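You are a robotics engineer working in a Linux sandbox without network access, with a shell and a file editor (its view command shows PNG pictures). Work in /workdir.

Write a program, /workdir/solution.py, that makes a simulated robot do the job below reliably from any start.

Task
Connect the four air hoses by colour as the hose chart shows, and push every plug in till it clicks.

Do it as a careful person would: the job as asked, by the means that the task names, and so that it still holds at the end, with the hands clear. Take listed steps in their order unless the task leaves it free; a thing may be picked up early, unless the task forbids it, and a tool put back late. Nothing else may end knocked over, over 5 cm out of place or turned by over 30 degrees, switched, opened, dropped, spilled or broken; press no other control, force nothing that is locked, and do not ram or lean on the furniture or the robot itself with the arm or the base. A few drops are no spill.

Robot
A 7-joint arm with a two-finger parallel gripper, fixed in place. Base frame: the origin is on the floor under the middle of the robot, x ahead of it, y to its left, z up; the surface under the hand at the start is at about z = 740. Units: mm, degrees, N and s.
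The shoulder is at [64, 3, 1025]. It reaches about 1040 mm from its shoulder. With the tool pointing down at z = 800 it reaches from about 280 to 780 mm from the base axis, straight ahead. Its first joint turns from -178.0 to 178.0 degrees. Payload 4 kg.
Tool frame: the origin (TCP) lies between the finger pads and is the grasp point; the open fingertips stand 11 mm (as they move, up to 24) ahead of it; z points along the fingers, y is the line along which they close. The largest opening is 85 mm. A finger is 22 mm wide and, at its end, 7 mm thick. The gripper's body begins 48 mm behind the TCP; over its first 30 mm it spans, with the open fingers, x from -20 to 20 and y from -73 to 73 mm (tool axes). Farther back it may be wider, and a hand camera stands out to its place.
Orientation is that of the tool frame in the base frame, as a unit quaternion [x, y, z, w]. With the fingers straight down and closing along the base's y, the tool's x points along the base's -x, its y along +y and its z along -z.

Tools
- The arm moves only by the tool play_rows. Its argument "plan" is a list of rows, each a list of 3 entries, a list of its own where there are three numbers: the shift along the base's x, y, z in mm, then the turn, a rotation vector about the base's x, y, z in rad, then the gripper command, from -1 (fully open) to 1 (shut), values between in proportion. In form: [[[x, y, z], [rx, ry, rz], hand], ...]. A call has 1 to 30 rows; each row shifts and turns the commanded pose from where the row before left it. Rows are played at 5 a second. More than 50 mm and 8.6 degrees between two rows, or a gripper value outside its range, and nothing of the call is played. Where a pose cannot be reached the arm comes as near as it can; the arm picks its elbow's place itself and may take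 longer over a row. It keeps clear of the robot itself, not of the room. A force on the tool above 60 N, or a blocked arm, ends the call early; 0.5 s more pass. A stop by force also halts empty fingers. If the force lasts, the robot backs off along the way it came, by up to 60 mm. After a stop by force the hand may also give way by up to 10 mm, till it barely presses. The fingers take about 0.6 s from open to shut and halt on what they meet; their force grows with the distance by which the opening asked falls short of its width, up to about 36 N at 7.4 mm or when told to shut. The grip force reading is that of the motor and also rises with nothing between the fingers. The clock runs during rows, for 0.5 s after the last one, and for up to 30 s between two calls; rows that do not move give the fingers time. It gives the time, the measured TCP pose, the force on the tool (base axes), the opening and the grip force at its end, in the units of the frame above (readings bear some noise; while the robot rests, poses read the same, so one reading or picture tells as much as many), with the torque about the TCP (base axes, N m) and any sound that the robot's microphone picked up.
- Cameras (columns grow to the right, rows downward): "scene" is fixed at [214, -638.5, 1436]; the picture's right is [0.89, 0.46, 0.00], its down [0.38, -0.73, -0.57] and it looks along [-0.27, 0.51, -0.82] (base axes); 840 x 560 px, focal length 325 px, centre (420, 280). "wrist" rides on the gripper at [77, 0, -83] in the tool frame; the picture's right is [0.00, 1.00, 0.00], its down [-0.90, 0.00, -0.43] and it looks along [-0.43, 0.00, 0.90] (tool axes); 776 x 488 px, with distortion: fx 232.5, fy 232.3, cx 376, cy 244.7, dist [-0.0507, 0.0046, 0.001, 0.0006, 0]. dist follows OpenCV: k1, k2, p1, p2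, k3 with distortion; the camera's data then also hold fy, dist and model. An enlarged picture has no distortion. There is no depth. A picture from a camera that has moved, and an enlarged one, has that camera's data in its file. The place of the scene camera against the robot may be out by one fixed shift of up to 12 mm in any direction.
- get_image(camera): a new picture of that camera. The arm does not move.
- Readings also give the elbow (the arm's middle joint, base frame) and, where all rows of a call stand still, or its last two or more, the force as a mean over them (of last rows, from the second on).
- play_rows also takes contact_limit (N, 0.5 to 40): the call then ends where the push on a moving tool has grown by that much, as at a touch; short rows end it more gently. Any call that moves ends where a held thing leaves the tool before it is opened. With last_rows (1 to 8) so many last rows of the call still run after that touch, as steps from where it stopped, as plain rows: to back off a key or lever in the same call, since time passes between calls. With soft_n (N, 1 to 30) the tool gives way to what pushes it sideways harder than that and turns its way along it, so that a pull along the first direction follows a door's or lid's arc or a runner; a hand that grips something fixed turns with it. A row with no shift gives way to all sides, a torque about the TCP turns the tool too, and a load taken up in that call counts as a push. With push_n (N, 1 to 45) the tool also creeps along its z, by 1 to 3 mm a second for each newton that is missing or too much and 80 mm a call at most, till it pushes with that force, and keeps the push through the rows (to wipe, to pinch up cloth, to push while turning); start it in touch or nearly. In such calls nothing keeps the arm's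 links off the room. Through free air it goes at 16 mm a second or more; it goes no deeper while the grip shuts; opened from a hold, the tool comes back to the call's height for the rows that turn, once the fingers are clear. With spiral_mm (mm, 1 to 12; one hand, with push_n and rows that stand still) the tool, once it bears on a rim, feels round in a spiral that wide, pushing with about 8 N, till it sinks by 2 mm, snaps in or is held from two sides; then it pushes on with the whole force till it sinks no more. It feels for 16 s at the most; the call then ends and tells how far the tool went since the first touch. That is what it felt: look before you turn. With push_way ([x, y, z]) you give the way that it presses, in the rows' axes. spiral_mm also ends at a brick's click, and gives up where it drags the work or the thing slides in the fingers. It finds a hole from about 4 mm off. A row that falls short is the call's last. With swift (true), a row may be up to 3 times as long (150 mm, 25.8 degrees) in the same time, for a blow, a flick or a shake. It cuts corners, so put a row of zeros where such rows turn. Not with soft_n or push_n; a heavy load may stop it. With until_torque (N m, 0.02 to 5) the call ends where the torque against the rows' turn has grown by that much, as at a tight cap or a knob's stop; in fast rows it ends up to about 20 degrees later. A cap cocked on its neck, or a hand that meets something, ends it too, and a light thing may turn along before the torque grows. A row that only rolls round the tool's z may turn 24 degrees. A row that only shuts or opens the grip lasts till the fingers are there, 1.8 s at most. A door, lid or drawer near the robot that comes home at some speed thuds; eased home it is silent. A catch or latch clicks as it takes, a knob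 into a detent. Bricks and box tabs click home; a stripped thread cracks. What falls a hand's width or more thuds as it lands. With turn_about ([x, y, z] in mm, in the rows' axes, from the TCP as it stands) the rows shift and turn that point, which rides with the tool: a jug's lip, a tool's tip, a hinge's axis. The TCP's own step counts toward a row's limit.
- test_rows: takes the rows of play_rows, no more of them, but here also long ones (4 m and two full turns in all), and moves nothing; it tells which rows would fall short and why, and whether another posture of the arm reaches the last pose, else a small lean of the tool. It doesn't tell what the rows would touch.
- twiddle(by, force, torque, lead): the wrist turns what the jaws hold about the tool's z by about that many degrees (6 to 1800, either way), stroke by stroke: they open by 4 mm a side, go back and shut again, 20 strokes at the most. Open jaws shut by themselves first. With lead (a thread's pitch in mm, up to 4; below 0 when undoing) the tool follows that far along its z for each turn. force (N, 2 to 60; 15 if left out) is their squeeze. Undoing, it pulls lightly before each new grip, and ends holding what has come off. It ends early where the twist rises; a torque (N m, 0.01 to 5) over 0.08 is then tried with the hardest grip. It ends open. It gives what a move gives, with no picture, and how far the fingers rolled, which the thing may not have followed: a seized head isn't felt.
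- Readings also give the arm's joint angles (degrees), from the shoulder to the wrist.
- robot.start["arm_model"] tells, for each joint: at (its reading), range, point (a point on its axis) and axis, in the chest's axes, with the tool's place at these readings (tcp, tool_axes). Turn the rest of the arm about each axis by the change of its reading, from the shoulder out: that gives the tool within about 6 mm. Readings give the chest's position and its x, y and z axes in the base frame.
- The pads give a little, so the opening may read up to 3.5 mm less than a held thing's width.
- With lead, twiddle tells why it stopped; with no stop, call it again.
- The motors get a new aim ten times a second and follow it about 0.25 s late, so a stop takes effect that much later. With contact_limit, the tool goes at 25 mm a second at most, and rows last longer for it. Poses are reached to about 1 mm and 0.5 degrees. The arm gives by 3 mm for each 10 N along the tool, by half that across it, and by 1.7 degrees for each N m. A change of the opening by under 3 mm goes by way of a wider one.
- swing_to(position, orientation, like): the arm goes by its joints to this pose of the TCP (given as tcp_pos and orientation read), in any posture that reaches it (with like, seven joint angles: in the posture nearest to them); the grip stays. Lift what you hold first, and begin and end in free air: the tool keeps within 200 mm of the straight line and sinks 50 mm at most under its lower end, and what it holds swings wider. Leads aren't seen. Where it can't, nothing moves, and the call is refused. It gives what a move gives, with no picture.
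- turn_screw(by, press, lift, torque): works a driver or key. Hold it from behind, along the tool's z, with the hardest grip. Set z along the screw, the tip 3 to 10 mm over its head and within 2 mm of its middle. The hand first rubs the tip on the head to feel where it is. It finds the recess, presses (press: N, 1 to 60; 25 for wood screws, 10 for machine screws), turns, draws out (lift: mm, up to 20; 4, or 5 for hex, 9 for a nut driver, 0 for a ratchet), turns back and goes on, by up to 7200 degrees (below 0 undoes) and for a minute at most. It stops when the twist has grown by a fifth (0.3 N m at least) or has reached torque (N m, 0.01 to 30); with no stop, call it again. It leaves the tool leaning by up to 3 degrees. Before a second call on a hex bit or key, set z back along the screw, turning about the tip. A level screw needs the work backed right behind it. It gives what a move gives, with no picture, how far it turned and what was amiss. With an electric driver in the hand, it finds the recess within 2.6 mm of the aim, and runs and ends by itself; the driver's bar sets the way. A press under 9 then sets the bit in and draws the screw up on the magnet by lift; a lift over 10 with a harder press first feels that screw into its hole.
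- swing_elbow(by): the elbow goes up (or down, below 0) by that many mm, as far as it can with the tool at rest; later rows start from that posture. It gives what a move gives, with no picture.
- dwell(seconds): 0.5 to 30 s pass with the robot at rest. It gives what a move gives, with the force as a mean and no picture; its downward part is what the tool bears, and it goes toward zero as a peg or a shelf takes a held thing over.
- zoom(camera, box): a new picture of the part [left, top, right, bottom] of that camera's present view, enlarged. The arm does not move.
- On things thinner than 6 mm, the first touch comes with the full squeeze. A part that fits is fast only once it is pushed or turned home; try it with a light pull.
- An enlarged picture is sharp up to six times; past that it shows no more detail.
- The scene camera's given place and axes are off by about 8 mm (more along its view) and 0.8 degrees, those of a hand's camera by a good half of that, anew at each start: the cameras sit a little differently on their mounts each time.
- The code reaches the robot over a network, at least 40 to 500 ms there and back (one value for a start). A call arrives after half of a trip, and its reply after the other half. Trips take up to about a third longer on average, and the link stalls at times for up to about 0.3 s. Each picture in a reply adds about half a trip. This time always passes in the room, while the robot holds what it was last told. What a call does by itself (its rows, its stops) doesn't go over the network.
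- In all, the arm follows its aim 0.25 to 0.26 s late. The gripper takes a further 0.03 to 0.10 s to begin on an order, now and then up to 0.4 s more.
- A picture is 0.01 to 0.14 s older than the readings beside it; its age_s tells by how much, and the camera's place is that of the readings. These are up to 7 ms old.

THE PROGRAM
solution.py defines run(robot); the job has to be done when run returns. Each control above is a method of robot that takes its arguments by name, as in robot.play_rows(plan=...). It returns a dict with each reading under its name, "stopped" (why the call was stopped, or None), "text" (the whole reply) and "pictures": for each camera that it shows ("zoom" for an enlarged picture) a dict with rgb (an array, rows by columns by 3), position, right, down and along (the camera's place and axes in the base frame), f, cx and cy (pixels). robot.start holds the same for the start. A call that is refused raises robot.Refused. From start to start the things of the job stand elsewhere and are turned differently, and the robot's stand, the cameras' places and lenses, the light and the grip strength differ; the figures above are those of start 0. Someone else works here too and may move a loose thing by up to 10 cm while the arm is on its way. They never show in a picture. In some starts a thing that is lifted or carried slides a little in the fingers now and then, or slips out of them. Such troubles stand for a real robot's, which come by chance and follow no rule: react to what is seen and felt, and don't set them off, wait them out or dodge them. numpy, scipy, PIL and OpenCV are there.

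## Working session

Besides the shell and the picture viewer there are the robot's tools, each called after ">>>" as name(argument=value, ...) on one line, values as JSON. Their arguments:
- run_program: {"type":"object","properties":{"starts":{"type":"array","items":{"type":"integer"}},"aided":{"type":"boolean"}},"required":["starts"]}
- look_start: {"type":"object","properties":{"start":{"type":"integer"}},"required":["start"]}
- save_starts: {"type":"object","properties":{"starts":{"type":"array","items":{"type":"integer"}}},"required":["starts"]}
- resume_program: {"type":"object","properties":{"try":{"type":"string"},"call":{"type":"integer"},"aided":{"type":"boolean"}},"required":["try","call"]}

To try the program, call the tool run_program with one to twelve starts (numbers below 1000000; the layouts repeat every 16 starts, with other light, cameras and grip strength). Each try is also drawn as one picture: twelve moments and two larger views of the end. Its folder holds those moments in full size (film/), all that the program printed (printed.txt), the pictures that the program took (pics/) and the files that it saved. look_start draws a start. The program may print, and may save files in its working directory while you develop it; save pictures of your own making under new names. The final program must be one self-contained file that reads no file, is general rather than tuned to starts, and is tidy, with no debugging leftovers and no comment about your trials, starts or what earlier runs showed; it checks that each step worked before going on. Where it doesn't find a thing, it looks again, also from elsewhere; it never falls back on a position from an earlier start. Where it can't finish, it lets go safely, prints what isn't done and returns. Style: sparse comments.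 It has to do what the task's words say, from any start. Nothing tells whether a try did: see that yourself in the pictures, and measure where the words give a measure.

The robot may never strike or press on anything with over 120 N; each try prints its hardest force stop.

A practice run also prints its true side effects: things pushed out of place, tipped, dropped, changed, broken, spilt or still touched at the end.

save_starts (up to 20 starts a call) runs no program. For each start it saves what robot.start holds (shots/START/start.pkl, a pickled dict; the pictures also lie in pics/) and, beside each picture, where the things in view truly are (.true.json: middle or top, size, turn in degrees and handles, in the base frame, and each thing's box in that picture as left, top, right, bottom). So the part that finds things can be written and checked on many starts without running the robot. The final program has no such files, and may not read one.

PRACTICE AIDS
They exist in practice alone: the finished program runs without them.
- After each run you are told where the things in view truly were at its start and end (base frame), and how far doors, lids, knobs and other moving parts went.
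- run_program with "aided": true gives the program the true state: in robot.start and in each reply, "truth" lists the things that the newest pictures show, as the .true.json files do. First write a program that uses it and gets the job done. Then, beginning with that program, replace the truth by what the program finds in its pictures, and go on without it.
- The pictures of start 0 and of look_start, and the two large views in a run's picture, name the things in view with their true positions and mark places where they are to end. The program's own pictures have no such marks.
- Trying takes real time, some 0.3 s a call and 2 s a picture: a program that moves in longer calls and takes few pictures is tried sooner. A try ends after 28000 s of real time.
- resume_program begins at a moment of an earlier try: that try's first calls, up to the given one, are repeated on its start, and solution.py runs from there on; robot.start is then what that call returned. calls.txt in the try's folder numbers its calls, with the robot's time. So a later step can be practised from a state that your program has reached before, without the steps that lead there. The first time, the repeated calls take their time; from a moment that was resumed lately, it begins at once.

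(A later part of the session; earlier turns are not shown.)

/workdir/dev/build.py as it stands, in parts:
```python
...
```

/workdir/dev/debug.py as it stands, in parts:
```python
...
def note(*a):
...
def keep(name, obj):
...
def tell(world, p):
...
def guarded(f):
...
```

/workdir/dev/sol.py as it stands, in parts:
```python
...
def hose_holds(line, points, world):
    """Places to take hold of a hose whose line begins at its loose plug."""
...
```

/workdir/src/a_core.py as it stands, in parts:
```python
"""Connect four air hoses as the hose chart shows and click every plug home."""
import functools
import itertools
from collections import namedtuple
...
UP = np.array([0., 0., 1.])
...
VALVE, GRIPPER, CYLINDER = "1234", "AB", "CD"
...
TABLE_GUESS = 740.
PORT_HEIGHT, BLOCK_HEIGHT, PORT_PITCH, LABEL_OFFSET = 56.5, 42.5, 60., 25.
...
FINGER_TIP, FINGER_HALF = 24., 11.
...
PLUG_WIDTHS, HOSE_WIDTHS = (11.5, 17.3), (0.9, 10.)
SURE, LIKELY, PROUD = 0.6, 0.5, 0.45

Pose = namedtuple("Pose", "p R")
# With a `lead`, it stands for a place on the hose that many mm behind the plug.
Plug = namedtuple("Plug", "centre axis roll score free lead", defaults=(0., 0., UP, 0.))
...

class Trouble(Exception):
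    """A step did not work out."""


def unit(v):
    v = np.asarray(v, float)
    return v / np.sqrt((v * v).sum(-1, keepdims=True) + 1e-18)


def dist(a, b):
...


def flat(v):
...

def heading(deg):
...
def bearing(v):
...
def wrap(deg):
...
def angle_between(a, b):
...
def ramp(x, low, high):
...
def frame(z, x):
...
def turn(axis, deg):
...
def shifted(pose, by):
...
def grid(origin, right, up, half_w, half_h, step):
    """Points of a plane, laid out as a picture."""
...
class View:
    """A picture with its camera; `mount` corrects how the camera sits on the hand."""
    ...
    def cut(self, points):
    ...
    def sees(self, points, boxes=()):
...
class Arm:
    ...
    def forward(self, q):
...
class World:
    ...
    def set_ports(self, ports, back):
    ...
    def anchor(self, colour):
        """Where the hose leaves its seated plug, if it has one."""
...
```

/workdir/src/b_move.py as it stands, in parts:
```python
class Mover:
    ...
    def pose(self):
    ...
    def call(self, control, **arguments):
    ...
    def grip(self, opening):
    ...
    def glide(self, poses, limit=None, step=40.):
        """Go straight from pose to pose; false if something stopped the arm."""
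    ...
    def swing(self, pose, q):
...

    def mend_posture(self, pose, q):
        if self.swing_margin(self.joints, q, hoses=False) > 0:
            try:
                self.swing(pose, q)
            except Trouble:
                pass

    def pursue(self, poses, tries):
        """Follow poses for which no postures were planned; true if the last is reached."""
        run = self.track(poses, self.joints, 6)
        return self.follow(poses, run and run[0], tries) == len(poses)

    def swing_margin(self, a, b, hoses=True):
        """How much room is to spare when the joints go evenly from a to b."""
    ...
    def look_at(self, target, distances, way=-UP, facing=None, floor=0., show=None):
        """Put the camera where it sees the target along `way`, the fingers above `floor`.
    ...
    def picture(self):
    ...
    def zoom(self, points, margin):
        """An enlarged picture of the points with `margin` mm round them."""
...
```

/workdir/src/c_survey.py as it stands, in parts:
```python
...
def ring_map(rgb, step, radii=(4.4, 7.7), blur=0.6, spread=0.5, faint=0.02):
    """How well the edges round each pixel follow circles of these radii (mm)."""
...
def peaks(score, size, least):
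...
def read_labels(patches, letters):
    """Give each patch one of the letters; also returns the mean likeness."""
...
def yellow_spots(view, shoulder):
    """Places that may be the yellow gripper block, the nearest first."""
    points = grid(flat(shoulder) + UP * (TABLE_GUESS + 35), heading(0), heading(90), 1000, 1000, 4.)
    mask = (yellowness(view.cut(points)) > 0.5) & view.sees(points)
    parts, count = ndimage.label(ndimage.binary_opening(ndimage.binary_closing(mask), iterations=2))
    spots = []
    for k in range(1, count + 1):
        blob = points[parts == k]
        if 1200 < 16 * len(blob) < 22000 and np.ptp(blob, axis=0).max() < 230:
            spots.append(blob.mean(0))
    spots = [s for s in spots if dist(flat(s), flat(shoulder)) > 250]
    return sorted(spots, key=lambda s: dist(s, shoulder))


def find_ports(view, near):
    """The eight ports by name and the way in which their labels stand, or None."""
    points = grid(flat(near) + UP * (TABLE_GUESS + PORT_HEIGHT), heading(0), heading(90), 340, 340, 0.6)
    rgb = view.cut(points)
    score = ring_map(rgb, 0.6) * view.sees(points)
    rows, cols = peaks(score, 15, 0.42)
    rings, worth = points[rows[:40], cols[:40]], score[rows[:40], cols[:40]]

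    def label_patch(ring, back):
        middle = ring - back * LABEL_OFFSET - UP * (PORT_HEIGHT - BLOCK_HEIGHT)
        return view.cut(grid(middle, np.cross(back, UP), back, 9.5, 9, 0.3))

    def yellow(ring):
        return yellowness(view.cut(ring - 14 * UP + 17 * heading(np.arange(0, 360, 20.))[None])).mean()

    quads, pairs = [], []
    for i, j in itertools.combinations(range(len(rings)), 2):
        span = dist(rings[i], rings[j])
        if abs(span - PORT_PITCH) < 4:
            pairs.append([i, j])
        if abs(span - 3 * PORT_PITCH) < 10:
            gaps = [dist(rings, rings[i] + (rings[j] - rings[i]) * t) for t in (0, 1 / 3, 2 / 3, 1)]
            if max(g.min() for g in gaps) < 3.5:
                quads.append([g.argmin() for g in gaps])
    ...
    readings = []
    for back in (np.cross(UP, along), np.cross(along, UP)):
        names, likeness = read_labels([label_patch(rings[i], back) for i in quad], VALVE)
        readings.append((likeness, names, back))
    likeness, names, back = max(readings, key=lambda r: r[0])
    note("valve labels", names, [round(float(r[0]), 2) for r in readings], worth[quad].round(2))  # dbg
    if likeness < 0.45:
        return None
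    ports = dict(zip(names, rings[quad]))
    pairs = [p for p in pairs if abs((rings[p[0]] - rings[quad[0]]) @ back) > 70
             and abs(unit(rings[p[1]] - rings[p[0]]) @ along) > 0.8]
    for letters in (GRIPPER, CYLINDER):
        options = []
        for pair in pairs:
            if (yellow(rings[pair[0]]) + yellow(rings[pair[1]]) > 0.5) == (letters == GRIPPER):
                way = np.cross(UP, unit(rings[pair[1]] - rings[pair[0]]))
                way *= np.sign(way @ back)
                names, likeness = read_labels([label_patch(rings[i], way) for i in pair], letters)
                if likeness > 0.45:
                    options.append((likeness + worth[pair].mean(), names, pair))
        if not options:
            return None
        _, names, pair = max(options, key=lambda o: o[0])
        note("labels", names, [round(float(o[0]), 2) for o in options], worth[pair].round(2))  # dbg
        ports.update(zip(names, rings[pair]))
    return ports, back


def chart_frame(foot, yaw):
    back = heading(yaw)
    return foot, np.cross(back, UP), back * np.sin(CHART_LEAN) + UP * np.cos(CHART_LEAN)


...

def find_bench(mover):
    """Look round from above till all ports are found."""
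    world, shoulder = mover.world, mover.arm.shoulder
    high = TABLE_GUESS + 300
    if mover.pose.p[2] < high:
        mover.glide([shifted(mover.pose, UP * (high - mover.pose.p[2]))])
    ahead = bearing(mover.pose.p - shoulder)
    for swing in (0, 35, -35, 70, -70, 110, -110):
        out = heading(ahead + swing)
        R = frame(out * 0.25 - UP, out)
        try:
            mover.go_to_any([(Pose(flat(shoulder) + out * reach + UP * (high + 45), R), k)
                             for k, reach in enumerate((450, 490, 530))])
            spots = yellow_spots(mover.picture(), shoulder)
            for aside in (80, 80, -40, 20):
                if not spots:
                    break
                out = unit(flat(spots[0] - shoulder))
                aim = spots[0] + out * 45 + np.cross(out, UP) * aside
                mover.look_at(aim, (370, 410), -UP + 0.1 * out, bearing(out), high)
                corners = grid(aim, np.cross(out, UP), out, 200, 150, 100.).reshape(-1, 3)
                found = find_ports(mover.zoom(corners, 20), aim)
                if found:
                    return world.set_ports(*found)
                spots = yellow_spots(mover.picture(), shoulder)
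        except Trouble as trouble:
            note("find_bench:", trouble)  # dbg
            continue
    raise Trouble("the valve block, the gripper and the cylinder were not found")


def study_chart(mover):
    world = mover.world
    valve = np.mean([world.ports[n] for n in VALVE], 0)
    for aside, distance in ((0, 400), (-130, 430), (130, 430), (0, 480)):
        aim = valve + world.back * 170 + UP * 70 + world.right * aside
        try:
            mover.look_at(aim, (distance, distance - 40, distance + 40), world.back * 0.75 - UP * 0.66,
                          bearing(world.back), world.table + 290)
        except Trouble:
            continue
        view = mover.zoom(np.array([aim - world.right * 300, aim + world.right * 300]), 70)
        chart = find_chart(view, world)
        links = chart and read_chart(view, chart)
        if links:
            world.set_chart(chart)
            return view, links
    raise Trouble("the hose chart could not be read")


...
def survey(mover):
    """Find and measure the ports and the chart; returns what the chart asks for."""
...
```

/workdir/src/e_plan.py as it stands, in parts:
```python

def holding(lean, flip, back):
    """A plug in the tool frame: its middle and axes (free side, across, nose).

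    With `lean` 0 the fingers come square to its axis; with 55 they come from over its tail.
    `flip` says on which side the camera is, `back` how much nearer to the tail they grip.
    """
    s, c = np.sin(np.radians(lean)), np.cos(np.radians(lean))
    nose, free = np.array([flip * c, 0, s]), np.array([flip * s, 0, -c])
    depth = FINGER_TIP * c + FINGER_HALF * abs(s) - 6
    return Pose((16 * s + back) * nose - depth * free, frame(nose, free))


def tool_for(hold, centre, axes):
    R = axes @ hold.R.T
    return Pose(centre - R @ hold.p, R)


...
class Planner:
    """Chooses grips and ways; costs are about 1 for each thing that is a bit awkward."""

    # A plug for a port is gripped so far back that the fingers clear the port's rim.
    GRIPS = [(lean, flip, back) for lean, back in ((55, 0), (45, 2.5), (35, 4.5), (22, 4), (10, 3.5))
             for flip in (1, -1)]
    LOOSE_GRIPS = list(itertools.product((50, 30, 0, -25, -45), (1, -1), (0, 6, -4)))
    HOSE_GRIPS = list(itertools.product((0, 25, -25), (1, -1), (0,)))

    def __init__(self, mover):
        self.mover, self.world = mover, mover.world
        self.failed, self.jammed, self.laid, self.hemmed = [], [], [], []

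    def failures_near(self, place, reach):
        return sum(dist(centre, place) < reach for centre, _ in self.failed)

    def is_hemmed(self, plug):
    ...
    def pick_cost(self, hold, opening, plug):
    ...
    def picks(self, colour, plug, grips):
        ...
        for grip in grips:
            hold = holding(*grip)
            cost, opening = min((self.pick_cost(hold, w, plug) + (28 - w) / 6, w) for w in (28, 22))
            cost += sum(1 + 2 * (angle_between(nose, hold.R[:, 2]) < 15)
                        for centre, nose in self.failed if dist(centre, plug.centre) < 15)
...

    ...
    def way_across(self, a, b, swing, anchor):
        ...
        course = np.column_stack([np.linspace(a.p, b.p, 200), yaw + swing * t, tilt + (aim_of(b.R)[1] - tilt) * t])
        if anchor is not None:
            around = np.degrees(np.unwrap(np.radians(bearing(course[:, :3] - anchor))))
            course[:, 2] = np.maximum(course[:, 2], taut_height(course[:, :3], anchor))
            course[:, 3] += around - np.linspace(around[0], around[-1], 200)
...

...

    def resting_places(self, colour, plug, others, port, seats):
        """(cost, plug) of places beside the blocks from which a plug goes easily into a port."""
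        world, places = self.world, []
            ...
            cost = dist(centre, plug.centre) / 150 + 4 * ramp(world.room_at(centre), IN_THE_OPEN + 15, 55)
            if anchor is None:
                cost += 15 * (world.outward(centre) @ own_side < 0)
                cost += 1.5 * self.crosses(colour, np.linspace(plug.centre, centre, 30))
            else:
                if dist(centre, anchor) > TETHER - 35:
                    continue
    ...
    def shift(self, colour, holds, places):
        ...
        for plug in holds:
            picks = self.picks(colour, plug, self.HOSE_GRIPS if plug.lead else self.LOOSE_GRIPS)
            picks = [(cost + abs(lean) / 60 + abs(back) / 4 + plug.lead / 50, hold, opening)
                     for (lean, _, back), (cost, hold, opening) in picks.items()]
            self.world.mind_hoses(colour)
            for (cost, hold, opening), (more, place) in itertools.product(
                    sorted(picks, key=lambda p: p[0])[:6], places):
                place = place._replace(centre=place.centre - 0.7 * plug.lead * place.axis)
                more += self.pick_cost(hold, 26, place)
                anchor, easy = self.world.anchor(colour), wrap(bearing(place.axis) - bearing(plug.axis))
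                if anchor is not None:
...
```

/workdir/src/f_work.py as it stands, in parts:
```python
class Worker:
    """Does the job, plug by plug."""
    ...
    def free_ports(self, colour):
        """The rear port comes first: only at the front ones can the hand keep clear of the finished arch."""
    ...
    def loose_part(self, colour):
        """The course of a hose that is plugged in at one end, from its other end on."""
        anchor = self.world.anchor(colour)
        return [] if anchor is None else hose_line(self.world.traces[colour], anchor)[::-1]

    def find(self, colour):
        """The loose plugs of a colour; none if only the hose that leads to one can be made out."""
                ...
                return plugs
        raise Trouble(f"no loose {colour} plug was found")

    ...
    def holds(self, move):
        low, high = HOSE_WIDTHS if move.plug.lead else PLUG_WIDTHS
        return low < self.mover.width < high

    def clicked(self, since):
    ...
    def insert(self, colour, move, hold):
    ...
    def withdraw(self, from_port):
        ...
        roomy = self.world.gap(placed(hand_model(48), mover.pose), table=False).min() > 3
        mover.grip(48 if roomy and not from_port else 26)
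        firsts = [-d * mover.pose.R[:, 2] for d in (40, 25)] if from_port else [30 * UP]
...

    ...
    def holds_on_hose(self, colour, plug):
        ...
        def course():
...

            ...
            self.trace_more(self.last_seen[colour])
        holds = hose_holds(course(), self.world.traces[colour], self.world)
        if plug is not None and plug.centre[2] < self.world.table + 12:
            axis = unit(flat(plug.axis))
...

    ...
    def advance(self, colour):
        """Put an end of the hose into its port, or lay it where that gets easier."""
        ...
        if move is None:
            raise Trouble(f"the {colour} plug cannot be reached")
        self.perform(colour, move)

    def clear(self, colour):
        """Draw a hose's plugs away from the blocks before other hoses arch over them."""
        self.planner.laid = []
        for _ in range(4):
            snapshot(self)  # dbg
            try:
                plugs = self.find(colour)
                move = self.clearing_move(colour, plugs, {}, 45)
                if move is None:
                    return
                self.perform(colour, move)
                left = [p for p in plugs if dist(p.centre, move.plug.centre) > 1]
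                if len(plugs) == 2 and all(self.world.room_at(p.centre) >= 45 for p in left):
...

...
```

View /workdir/dev/t.png

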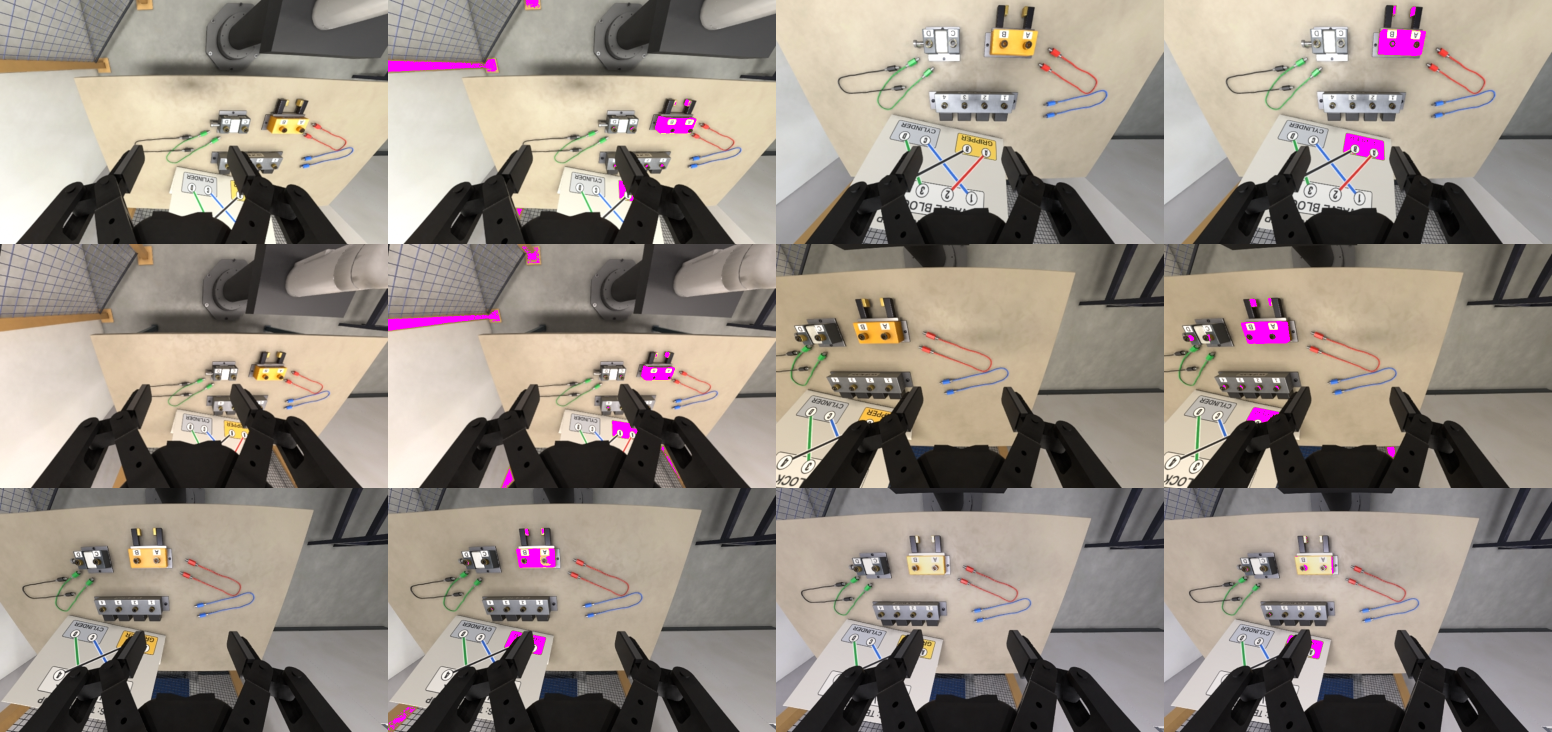

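```bash
cd /workdir && cp -r src dev/src_024 && cat > dev/sub.py <<'E'
def sub(p,pairs):
    s=open(p).read()
    for a,b in pairs:
        if isinstance(a,tuple):
            i=s.index(a[0]);j=s.index(a[1],i);s=s[:i]+b+s[j:]
        else:
            assert s.count(a)==1,(p,a,s.count(a))
            s=s.replace(a,b)
    open(p,'w').write(s)
E
python3 - <<'E'
import sys;sys.path.insert(0,'dev')
from sub import sub
sub('src/c_survey.py',[
("""    spots = [s for s in spots if dist(flat(s), flat(shoulder)) > 250]
    return sorted(spots, key=lambda s: dist(s, shoulder))
""","""    return [s for s in spots if 250 < dist(flat(s), flat(shoulder)) < 660]
"""),
('''"""Places that may be the yellow gripper block, the nearest first."""''','''"""Places within reach that may be the yellow gripper block."""'''),
(("def find_ports(view, near):","    quads, pairs = [], []"),'''def find_rings(view, near):
    """Places round `near` that look like the top of a port, and how much so."""
    points = grid(flat(near) + UP * (TABLE_GUESS + PORT_HEIGHT), heading(0), heading(90), 340, 340, 0.6)
    score = ring_map(view.cut(points), 0.6) * view.sees(points)
    rows, cols = peaks(score, 15, 0.42)
    return points[rows[:40], cols[:40]], score[rows[:40], cols[:40]]


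def name_ports(view, rings, worth):
    """The eight ports by name and the way in which their labels stand, or None."""
    def label_patch(ring, back):
        middle = ring - back * LABEL_OFFSET - UP * (PORT_HEIGHT - BLOCK_HEIGHT)
        return view.cut(grid(middle, np.cross(back, UP), back, 9.5, 9, 0.3))

'''),
(("    ports = dict(zip(names, rings[quad]))","def chart_frame"),'''    ports = dict(zip(names, rings[quad]))
    options = {GRIPPER: [], CYLINDER: []}
    for pair in pairs:
        way = np.cross(UP, unit(rings[pair[1]] - rings[pair[0]]))
        if abs((rings[pair[0]] - rings[quad[0]]) @ back) > 70 and abs(way @ back) > 0.8:
            patches = [label_patch(rings[i], way * np.sign(way @ back)) for i in pair]
            names, likeness = max((read_labels(patches, letters) for letters in options), key=lambda r: r[1])
            note("labels", [(n, round(float(x), 2)) for n, x in (read_labels(patches, letters) for letters in options)], worth[pair].round(2))  # dbg
            if likeness > 0.45:
                options["".join(sorted(names))].append((likeness + worth[pair].mean(), names, pair))
    if not all(options.values()):
        return None
    for found in options.values():
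        _, names, pair = max(found, key=lambda option: option[0])
        ports.update(zip(names, rings[pair]))
    return ports, back


'''),
(("def find_bench(mover):","def study_chart"),'''def find_bench(mover):
    """Look down beside anything yellow, then from place to place, till all ports are found."""
    shoulder, high = mover.arm.shoulder, TABLE_GUESS + 300
    if mover.pose.p[2] < high:
        mover.glide([shifted(mover.pose, UP * (high - mover.pose.p[2]))])
    base, ahead = flat(shoulder) + UP * (TABLE_GUESS + 35), bearing(mover.pose.p - shoulder)
    views = mover.picture(), View(mover.start["pictures"]["scene"], np.zeros((0, 4)))
    spots = sorted((s for view in views for s in yellow_spots(view, shoulder)), key=lambda s: dist(s, base))
    aims = [s + turn(UP, -60) @ unit(s - base) * 92 for s in spots if abs(wrap(bearing(s - base) - ahead)) < 90]
    aims += [base + 520 * heading(ahead + swing) for swing in (0, -30, 30, -60, 60, -15, 15, -45, 45, -80, 80)]
    tried = []
    while aims and len(tried) < 24:
        aim = aims.pop(0)
        out = unit(flat(aim - base))
        aim, side = base + out * np.clip((aim - base) @ out, 380, 660), np.cross(out, UP)
        before = sum(dist(aim, other) < 60 for other in tried)
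        if before > 2:
            continue
        tried.append(aim)
        # Each further look at a place is from another side, in case of glare.
        try:
            mover.look_at(aim, (370, 410), 0.1 * out + (0, 0.25, -0.25)[before] * side - UP, bearing(out), high)
        except Trouble:
            continue
        view = mover.zoom(grid(aim, side, out, 200, 150, 100.).reshape(-1, 3), 20)
        keep("bench", (view.picture, view.hand, aim))  # dbg
        rings, worth = find_rings(view, aim)
        found = name_ports(view, rings, worth)
        note("aim", aim, before, len(rings), bool(found))  # dbg
        if found:
            return mover.world.set_ports(*found)
        paired = (abs(dist(rings[:, None], rings) - PORT_PITCH) < 4).any(1)
        if paired.any():
            aims.insert(0, rings[paired][:8].mean(0))
    raise Trouble("the valve block, the gripper and the cylinder were not found")


'''),
])
sub('src/b_move.py',[
(("    def mend_posture(self, pose, q):","    def pursue"),'''    def mend_posture(self, pose, q):
        """Bring the arm into the posture q; failing that, raise the elbow as high as it is there."""
        with contextlib.suppress(Trouble):
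            if self.swing_margin(self.joints, q, hoses=False) > 0:
                return self.swing(pose, q)
        lower = self.arm.forward(q)[1][2] - self.arm.forward(self.joints)[1][2]
        with contextlib.suppress(Trouble):
            if lower > 8:
                self.call("swing_elbow", by=float(lower))
                note("ELBOW", lower, np.round(self.joints - q))  # dbg

'''),
])
sub('src/a_core.py',[("import functools\n","import contextlib\nimport functools\n"),
("SURE, LIKELY, PROUD = 0.6, 0.5, 0.45\n","SURE, LIKELY, PROUD = 0.6, 0.5, 0.45\nPATIENCE_S = 6000\n"),
('''class Trouble(Exception):
    """A step did not work out."""
''','''class Trouble(Exception):
    """A step did not work out."""


class Impasse(Trouble):
    """There is no step to try."""
''')])
sub('src/e_plan.py',[
(("def holding(lean, flip, back):","def tool_for"),'''def holding(lean, flip, back, skew=0):
    """A plug in the tool frame: its middle and axes (free side, across, nose).

    With `lean` 0 the fingers come square to its axis; with 55 they come from over its tail.
    `flip` says on which side the camera is, `back` how much nearer to the tail they grip,
    and `skew` how far the plug is turned out of the plane of the pads.
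    """
    s, c = np.sin(np.radians(lean)), np.cos(np.radians(lean))
    nose, free = np.array([flip * c, 0, s]), np.array([flip * s, 0, -c])
    depth = FINGER_TIP * c + FINGER_HALF * abs(s) - 6
    return Pose((16 * s + back) * nose - depth * free, frame(turn(free, skew) @ nose, free))


'''),
("""    LOOSE_GRIPS = list(itertools.product((50, 30, 0, -25, -45), (1, -1), (0, 6, -4)))
    HOSE_GRIPS = list(itertools.product((0, 25, -25), (1, -1), (0,)))
""","""    LOOSE_GRIPS = list(itertools.product((50, 30, 0, -25, -45), (1, -1), (0, 6, -4), (0,)))
    HOSE_GRIPS = list(itertools.product((0, 25, -25), (1, -1), (0,), (0,)))
    # These reach what lies crosswise at the edge of the arm's range.
    SKEW_GRIPS = list(itertools.product((20, -20, 35, -35), (1, -1), (0,), (40, -40)))
"""),
("""            hold = holding(*grip)
            cost, opening = min((self.pick_cost(hold, w, plug) + (28 - w) / 6, w) for w in (28, 22))
""","""            hold, wider = holding(*grip), (grip in self.SKEW_GRIPS) * (6 if plug.lead else 14)
            cost, opening = min((self.pick_cost(hold, w + wider, plug) + (28 - w) / 6, w + wider) for w in (28, 22))
"""),
("""    def resting_places(self, colour, plug, others, port, seats):
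""","""    def overhang(self, point):
        \"\"\"How far a point is in front of the blocks, where the table may end.\"\"\"
        return max((self.world.middle - point) @ self.world.back - 150, 0)

    def resting_places(self, colour, plug, others, port, seats):
"""),
("""                if anchor is not None:
                    more += angle_between(way, flat(centre - anchor)) / 40
""","""                if anchor is None:
                    more += (self.overhang(centre - 220 * way) / 90) ** 2
                else:
                    more += angle_between(way, flat(centre - anchor)) / 40
"""),
("""            picks = self.picks(colour, plug, self.HOSE_GRIPS if plug.lead else self.LOOSE_GRIPS)
            picks = [(cost + abs(lean) / 60 + abs(back) / 4 + plug.lead / 50, hold, opening)
                     for (lean, _, back), (cost, hold, opening) in picks.items()]
""","""            picks = self.picks(colour, plug, (self.HOSE_GRIPS if plug.lead else self.LOOSE_GRIPS) + self.SKEW_GRIPS)
            # A hose that is lifted by its middle can stay hanging on a finger.
            risk = plug.lead / 50 + 10 * ramp(plug.lead, 120, 200)
            picks = [(cost + risk + abs(lean) / 60 + abs(back) / 4 + abs(skew) / 16, hold, opening)
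                     for (lean, _, back, skew), (cost, hold, opening) in picks.items()]
"""),
("""                place = place._replace(centre=place.centre - 0.7 * plug.lead * place.axis)
                more += self.pick_cost(hold, 26, place)
""","""                centre = place.centre - 0.7 * plug.lead * place.axis
                place = place._replace(centre=centre + self.overhang(centre) * self.world.back)
                more += self.pick_cost(hold, max(opening - 2, 26), place)
"""),
])
sub('src/f_work.py',[
('raise Trouble(f"no loose {colour} plug was found")','raise Impasse(f"no loose {colour} plug was found")'),
('raise Trouble(f"the {colour} plug cannot be reached")','raise Impasse(f"the {colour} plug cannot be reached")'),
("""        return low < self.mover.width < high
""","""        return low < self.mover.width < (move.opening - 3 if abs(move.hold.R[1, 2]) > 0.1 else high)
"""),
("mover.grip(48 if roomy and not from_port else 26)","mover.grip(48 if roomy and not from_port else max(26, min(mover.width + 6, 42) * (mover.opening == 0)))"),
("""        holds = hose_holds(course(), self.world.traces[colour], self.world)
""","""        anchor = self.world.anchor(colour)
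        holds = [hold for hold in hose_holds(course(), self.world.traces[colour], self.world)
                 if anchor is None or dist(hold.centre, anchor) > 70]
"""),
("""        self.planner.laid = []
        for _ in range(12 - 5 * left):
            if len(self.free_ports(colour)) <= left:
                return
            try:
                self.advance(colour)
            except Trouble as trouble:
                note("TROUBLE", trouble)  # dbg
                print("Setback:", trouble)
""","""        self.planner.laid, impasses = [], 0
        for _ in range(12 - 5 * left):
            if len(self.free_ports(colour)) <= left or impasses > 2 - left or self.mover.state["time_s"] > PATIENCE_S:
                return
            try:
                self.advance(colour)
            except Trouble as trouble:
                note("TROUBLE", trouble)  # dbg
                print("Setback:", trouble)
                impasses += isinstance(trouble, Impasse)
"""),
])
E
cat > dev/run_survey.py <<'E'
def run(robot):
    def f():
        global yellow_spots
        w = Worker(robot); m = w.mover; m.grip(28)
        if int(m.start['tcp_pos'][0] * 10) % 3 == 0:
            yellow_spots = lambda *a: []; print('blind')
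        links = survey(m)
        print(m.state['time_s'], links == {'red': ('2', 'A'), 'green': ('3', 'D'), 'blue': ('1', 'C'), 'black': ('4', 'B')}, [tell(w.world, Plug(w.world.ports[n], UP))[:-14] for n in '4AD'])
        keep("world", dict(ports=w.world.ports, back=w.world.back, chart=w.world.chart, mount=m.mount, links=links))
        for by in (-25., 25.):
            q, p = m.joints, m.pose.p; m.call('swing_elbow', by=by); note('elbow', m.joints - q, m.pose.p - p, m.width)
    guarded(f)
E
python3 dev/build.py dev dev/run_survey.py && python3 dev/t5.py runs/024_start28/inspect_463.pkl runs/024_start26/inspect_607.pkl runs/024_start28/inspect_062.pkl runs/022_start12/inspect_126.pkl
```

```text
runs/024_start28/inspect_463.pkl black ['(307,15,7|-22,-0|0.58)'] ['2', 'A', '3', 'D', '1', '4', 'C'] 1.9s
[0] direct None least 0.66 shift 4.01
[0] PLAN black None cost 4.01 lean 15 flip 1 lead 0.0 from (307,15,7|-22,-0|0.58) to (398,-21,17|15,-0|0.00) easy 37 top 30
   0.7s
runs/024_start26/inspect_607.pkl black ['(276,59,11|2,-14|0.65)'] ['2', 'A', '3', 'D', '1', '4', 'C'] 2.0s
[0] direct None least 0.83 shift 4.13
[0] PLAN black None cost 4.13 lean 26 flip 1 lead 0.0 from (276,59,11|2,-14|0.65) to (398,-20,17|15,0|0.00) easy 13 top 30
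   0.6s
runs/024_start28/inspect_062.pkl black ['(362,-3,7|178,0|0.52)'] [] 1.9s
[0] PLAN black None cost 2.66 lean -25 flip 1 lead 0.0 from (362,-3,7|178,0|0.52) to (358,-101,17|165,0|0.00) easy -13 top 30
   0.7s
runs/022_start12/inspect_126.pkl black ['(360,-46,7|177,0|0.68)', '(362,-1,7|177,0|0.67)'] [] 1.3s
[0] PLAN black 4 cost 6.68 lean 10 flip -1 lead 0.0 from (360,-46,7|177,0|0.68) to (180,-1,90|-25,0|0.00) easy 175 top 100
   1.0s
```

```bash
cd /workdir && ls && wc -l src/* && cat dev/run_survey.py && cat dev/build.py
```

```text
dev
pics
runs
shots
solution.py
src
start0
   415 src/a_core.py
   269 src/b_move.py
   326 src/c_survey.py
   298 src/d_sight.py
   346 src/e_plan.py
   513 src/f_work.py
  2167 total
def run(robot):
    def f():
        global yellow_spots
        w = Worker(robot); m = w.mover; m.grip(28)
        if int(m.start['tcp_pos'][0] * 10) % 3 == 0:
            yellow_spots = lambda *a: []; print('blind')
        links = survey(m)
        print(m.state['time_s'], links == {'red': ('2', 'A'), 'green': ('3', 'D'), 'blue': ('1', 'C'), 'black': ('4', 'B')}, [tell(w.world, Plug(w.world.ports[n], UP))[:-14] for n in '4AD'])
        keep("world", dict(ports=w.world.ports, back=w.world.back, chart=w.world.chart, mount=m.mount, links=links))
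        for by in (-25., 25.):
            q, p = m.joints, m.pose.p; m.call('swing_elbow', by=by); note('elbow', m.joints - q, m.pose.p - p, m.width)
    guarded(f)
import sys,glob,re
# build.py final | dev [extra files]
mode=sys.argv[1]
src=''.join(open(f).read() for f in sorted(glob.glob('/workdir/src/*.py')))
if mode=='final':
    src=''.join(l for l in src.splitlines(True) if not l.rstrip().endswith('# dbg'))
    src=re.sub(r'except Trouble as trouble:\n(\s+)(continue|pass)',r'except Trouble:\n\1\2',src)
    open('/workdir/solution.py','w').write(src)
else:
    src+=open('/workdir/dev/debug.py').read()
    open('/workdir/dev/sol.py','w').write(src)
    for f in sys.argv[2:]: src+='\n\n'+open(f).read()
    open('/workdir/solution.py','w').write(src)
compile(src,'solution.py','exec')
```

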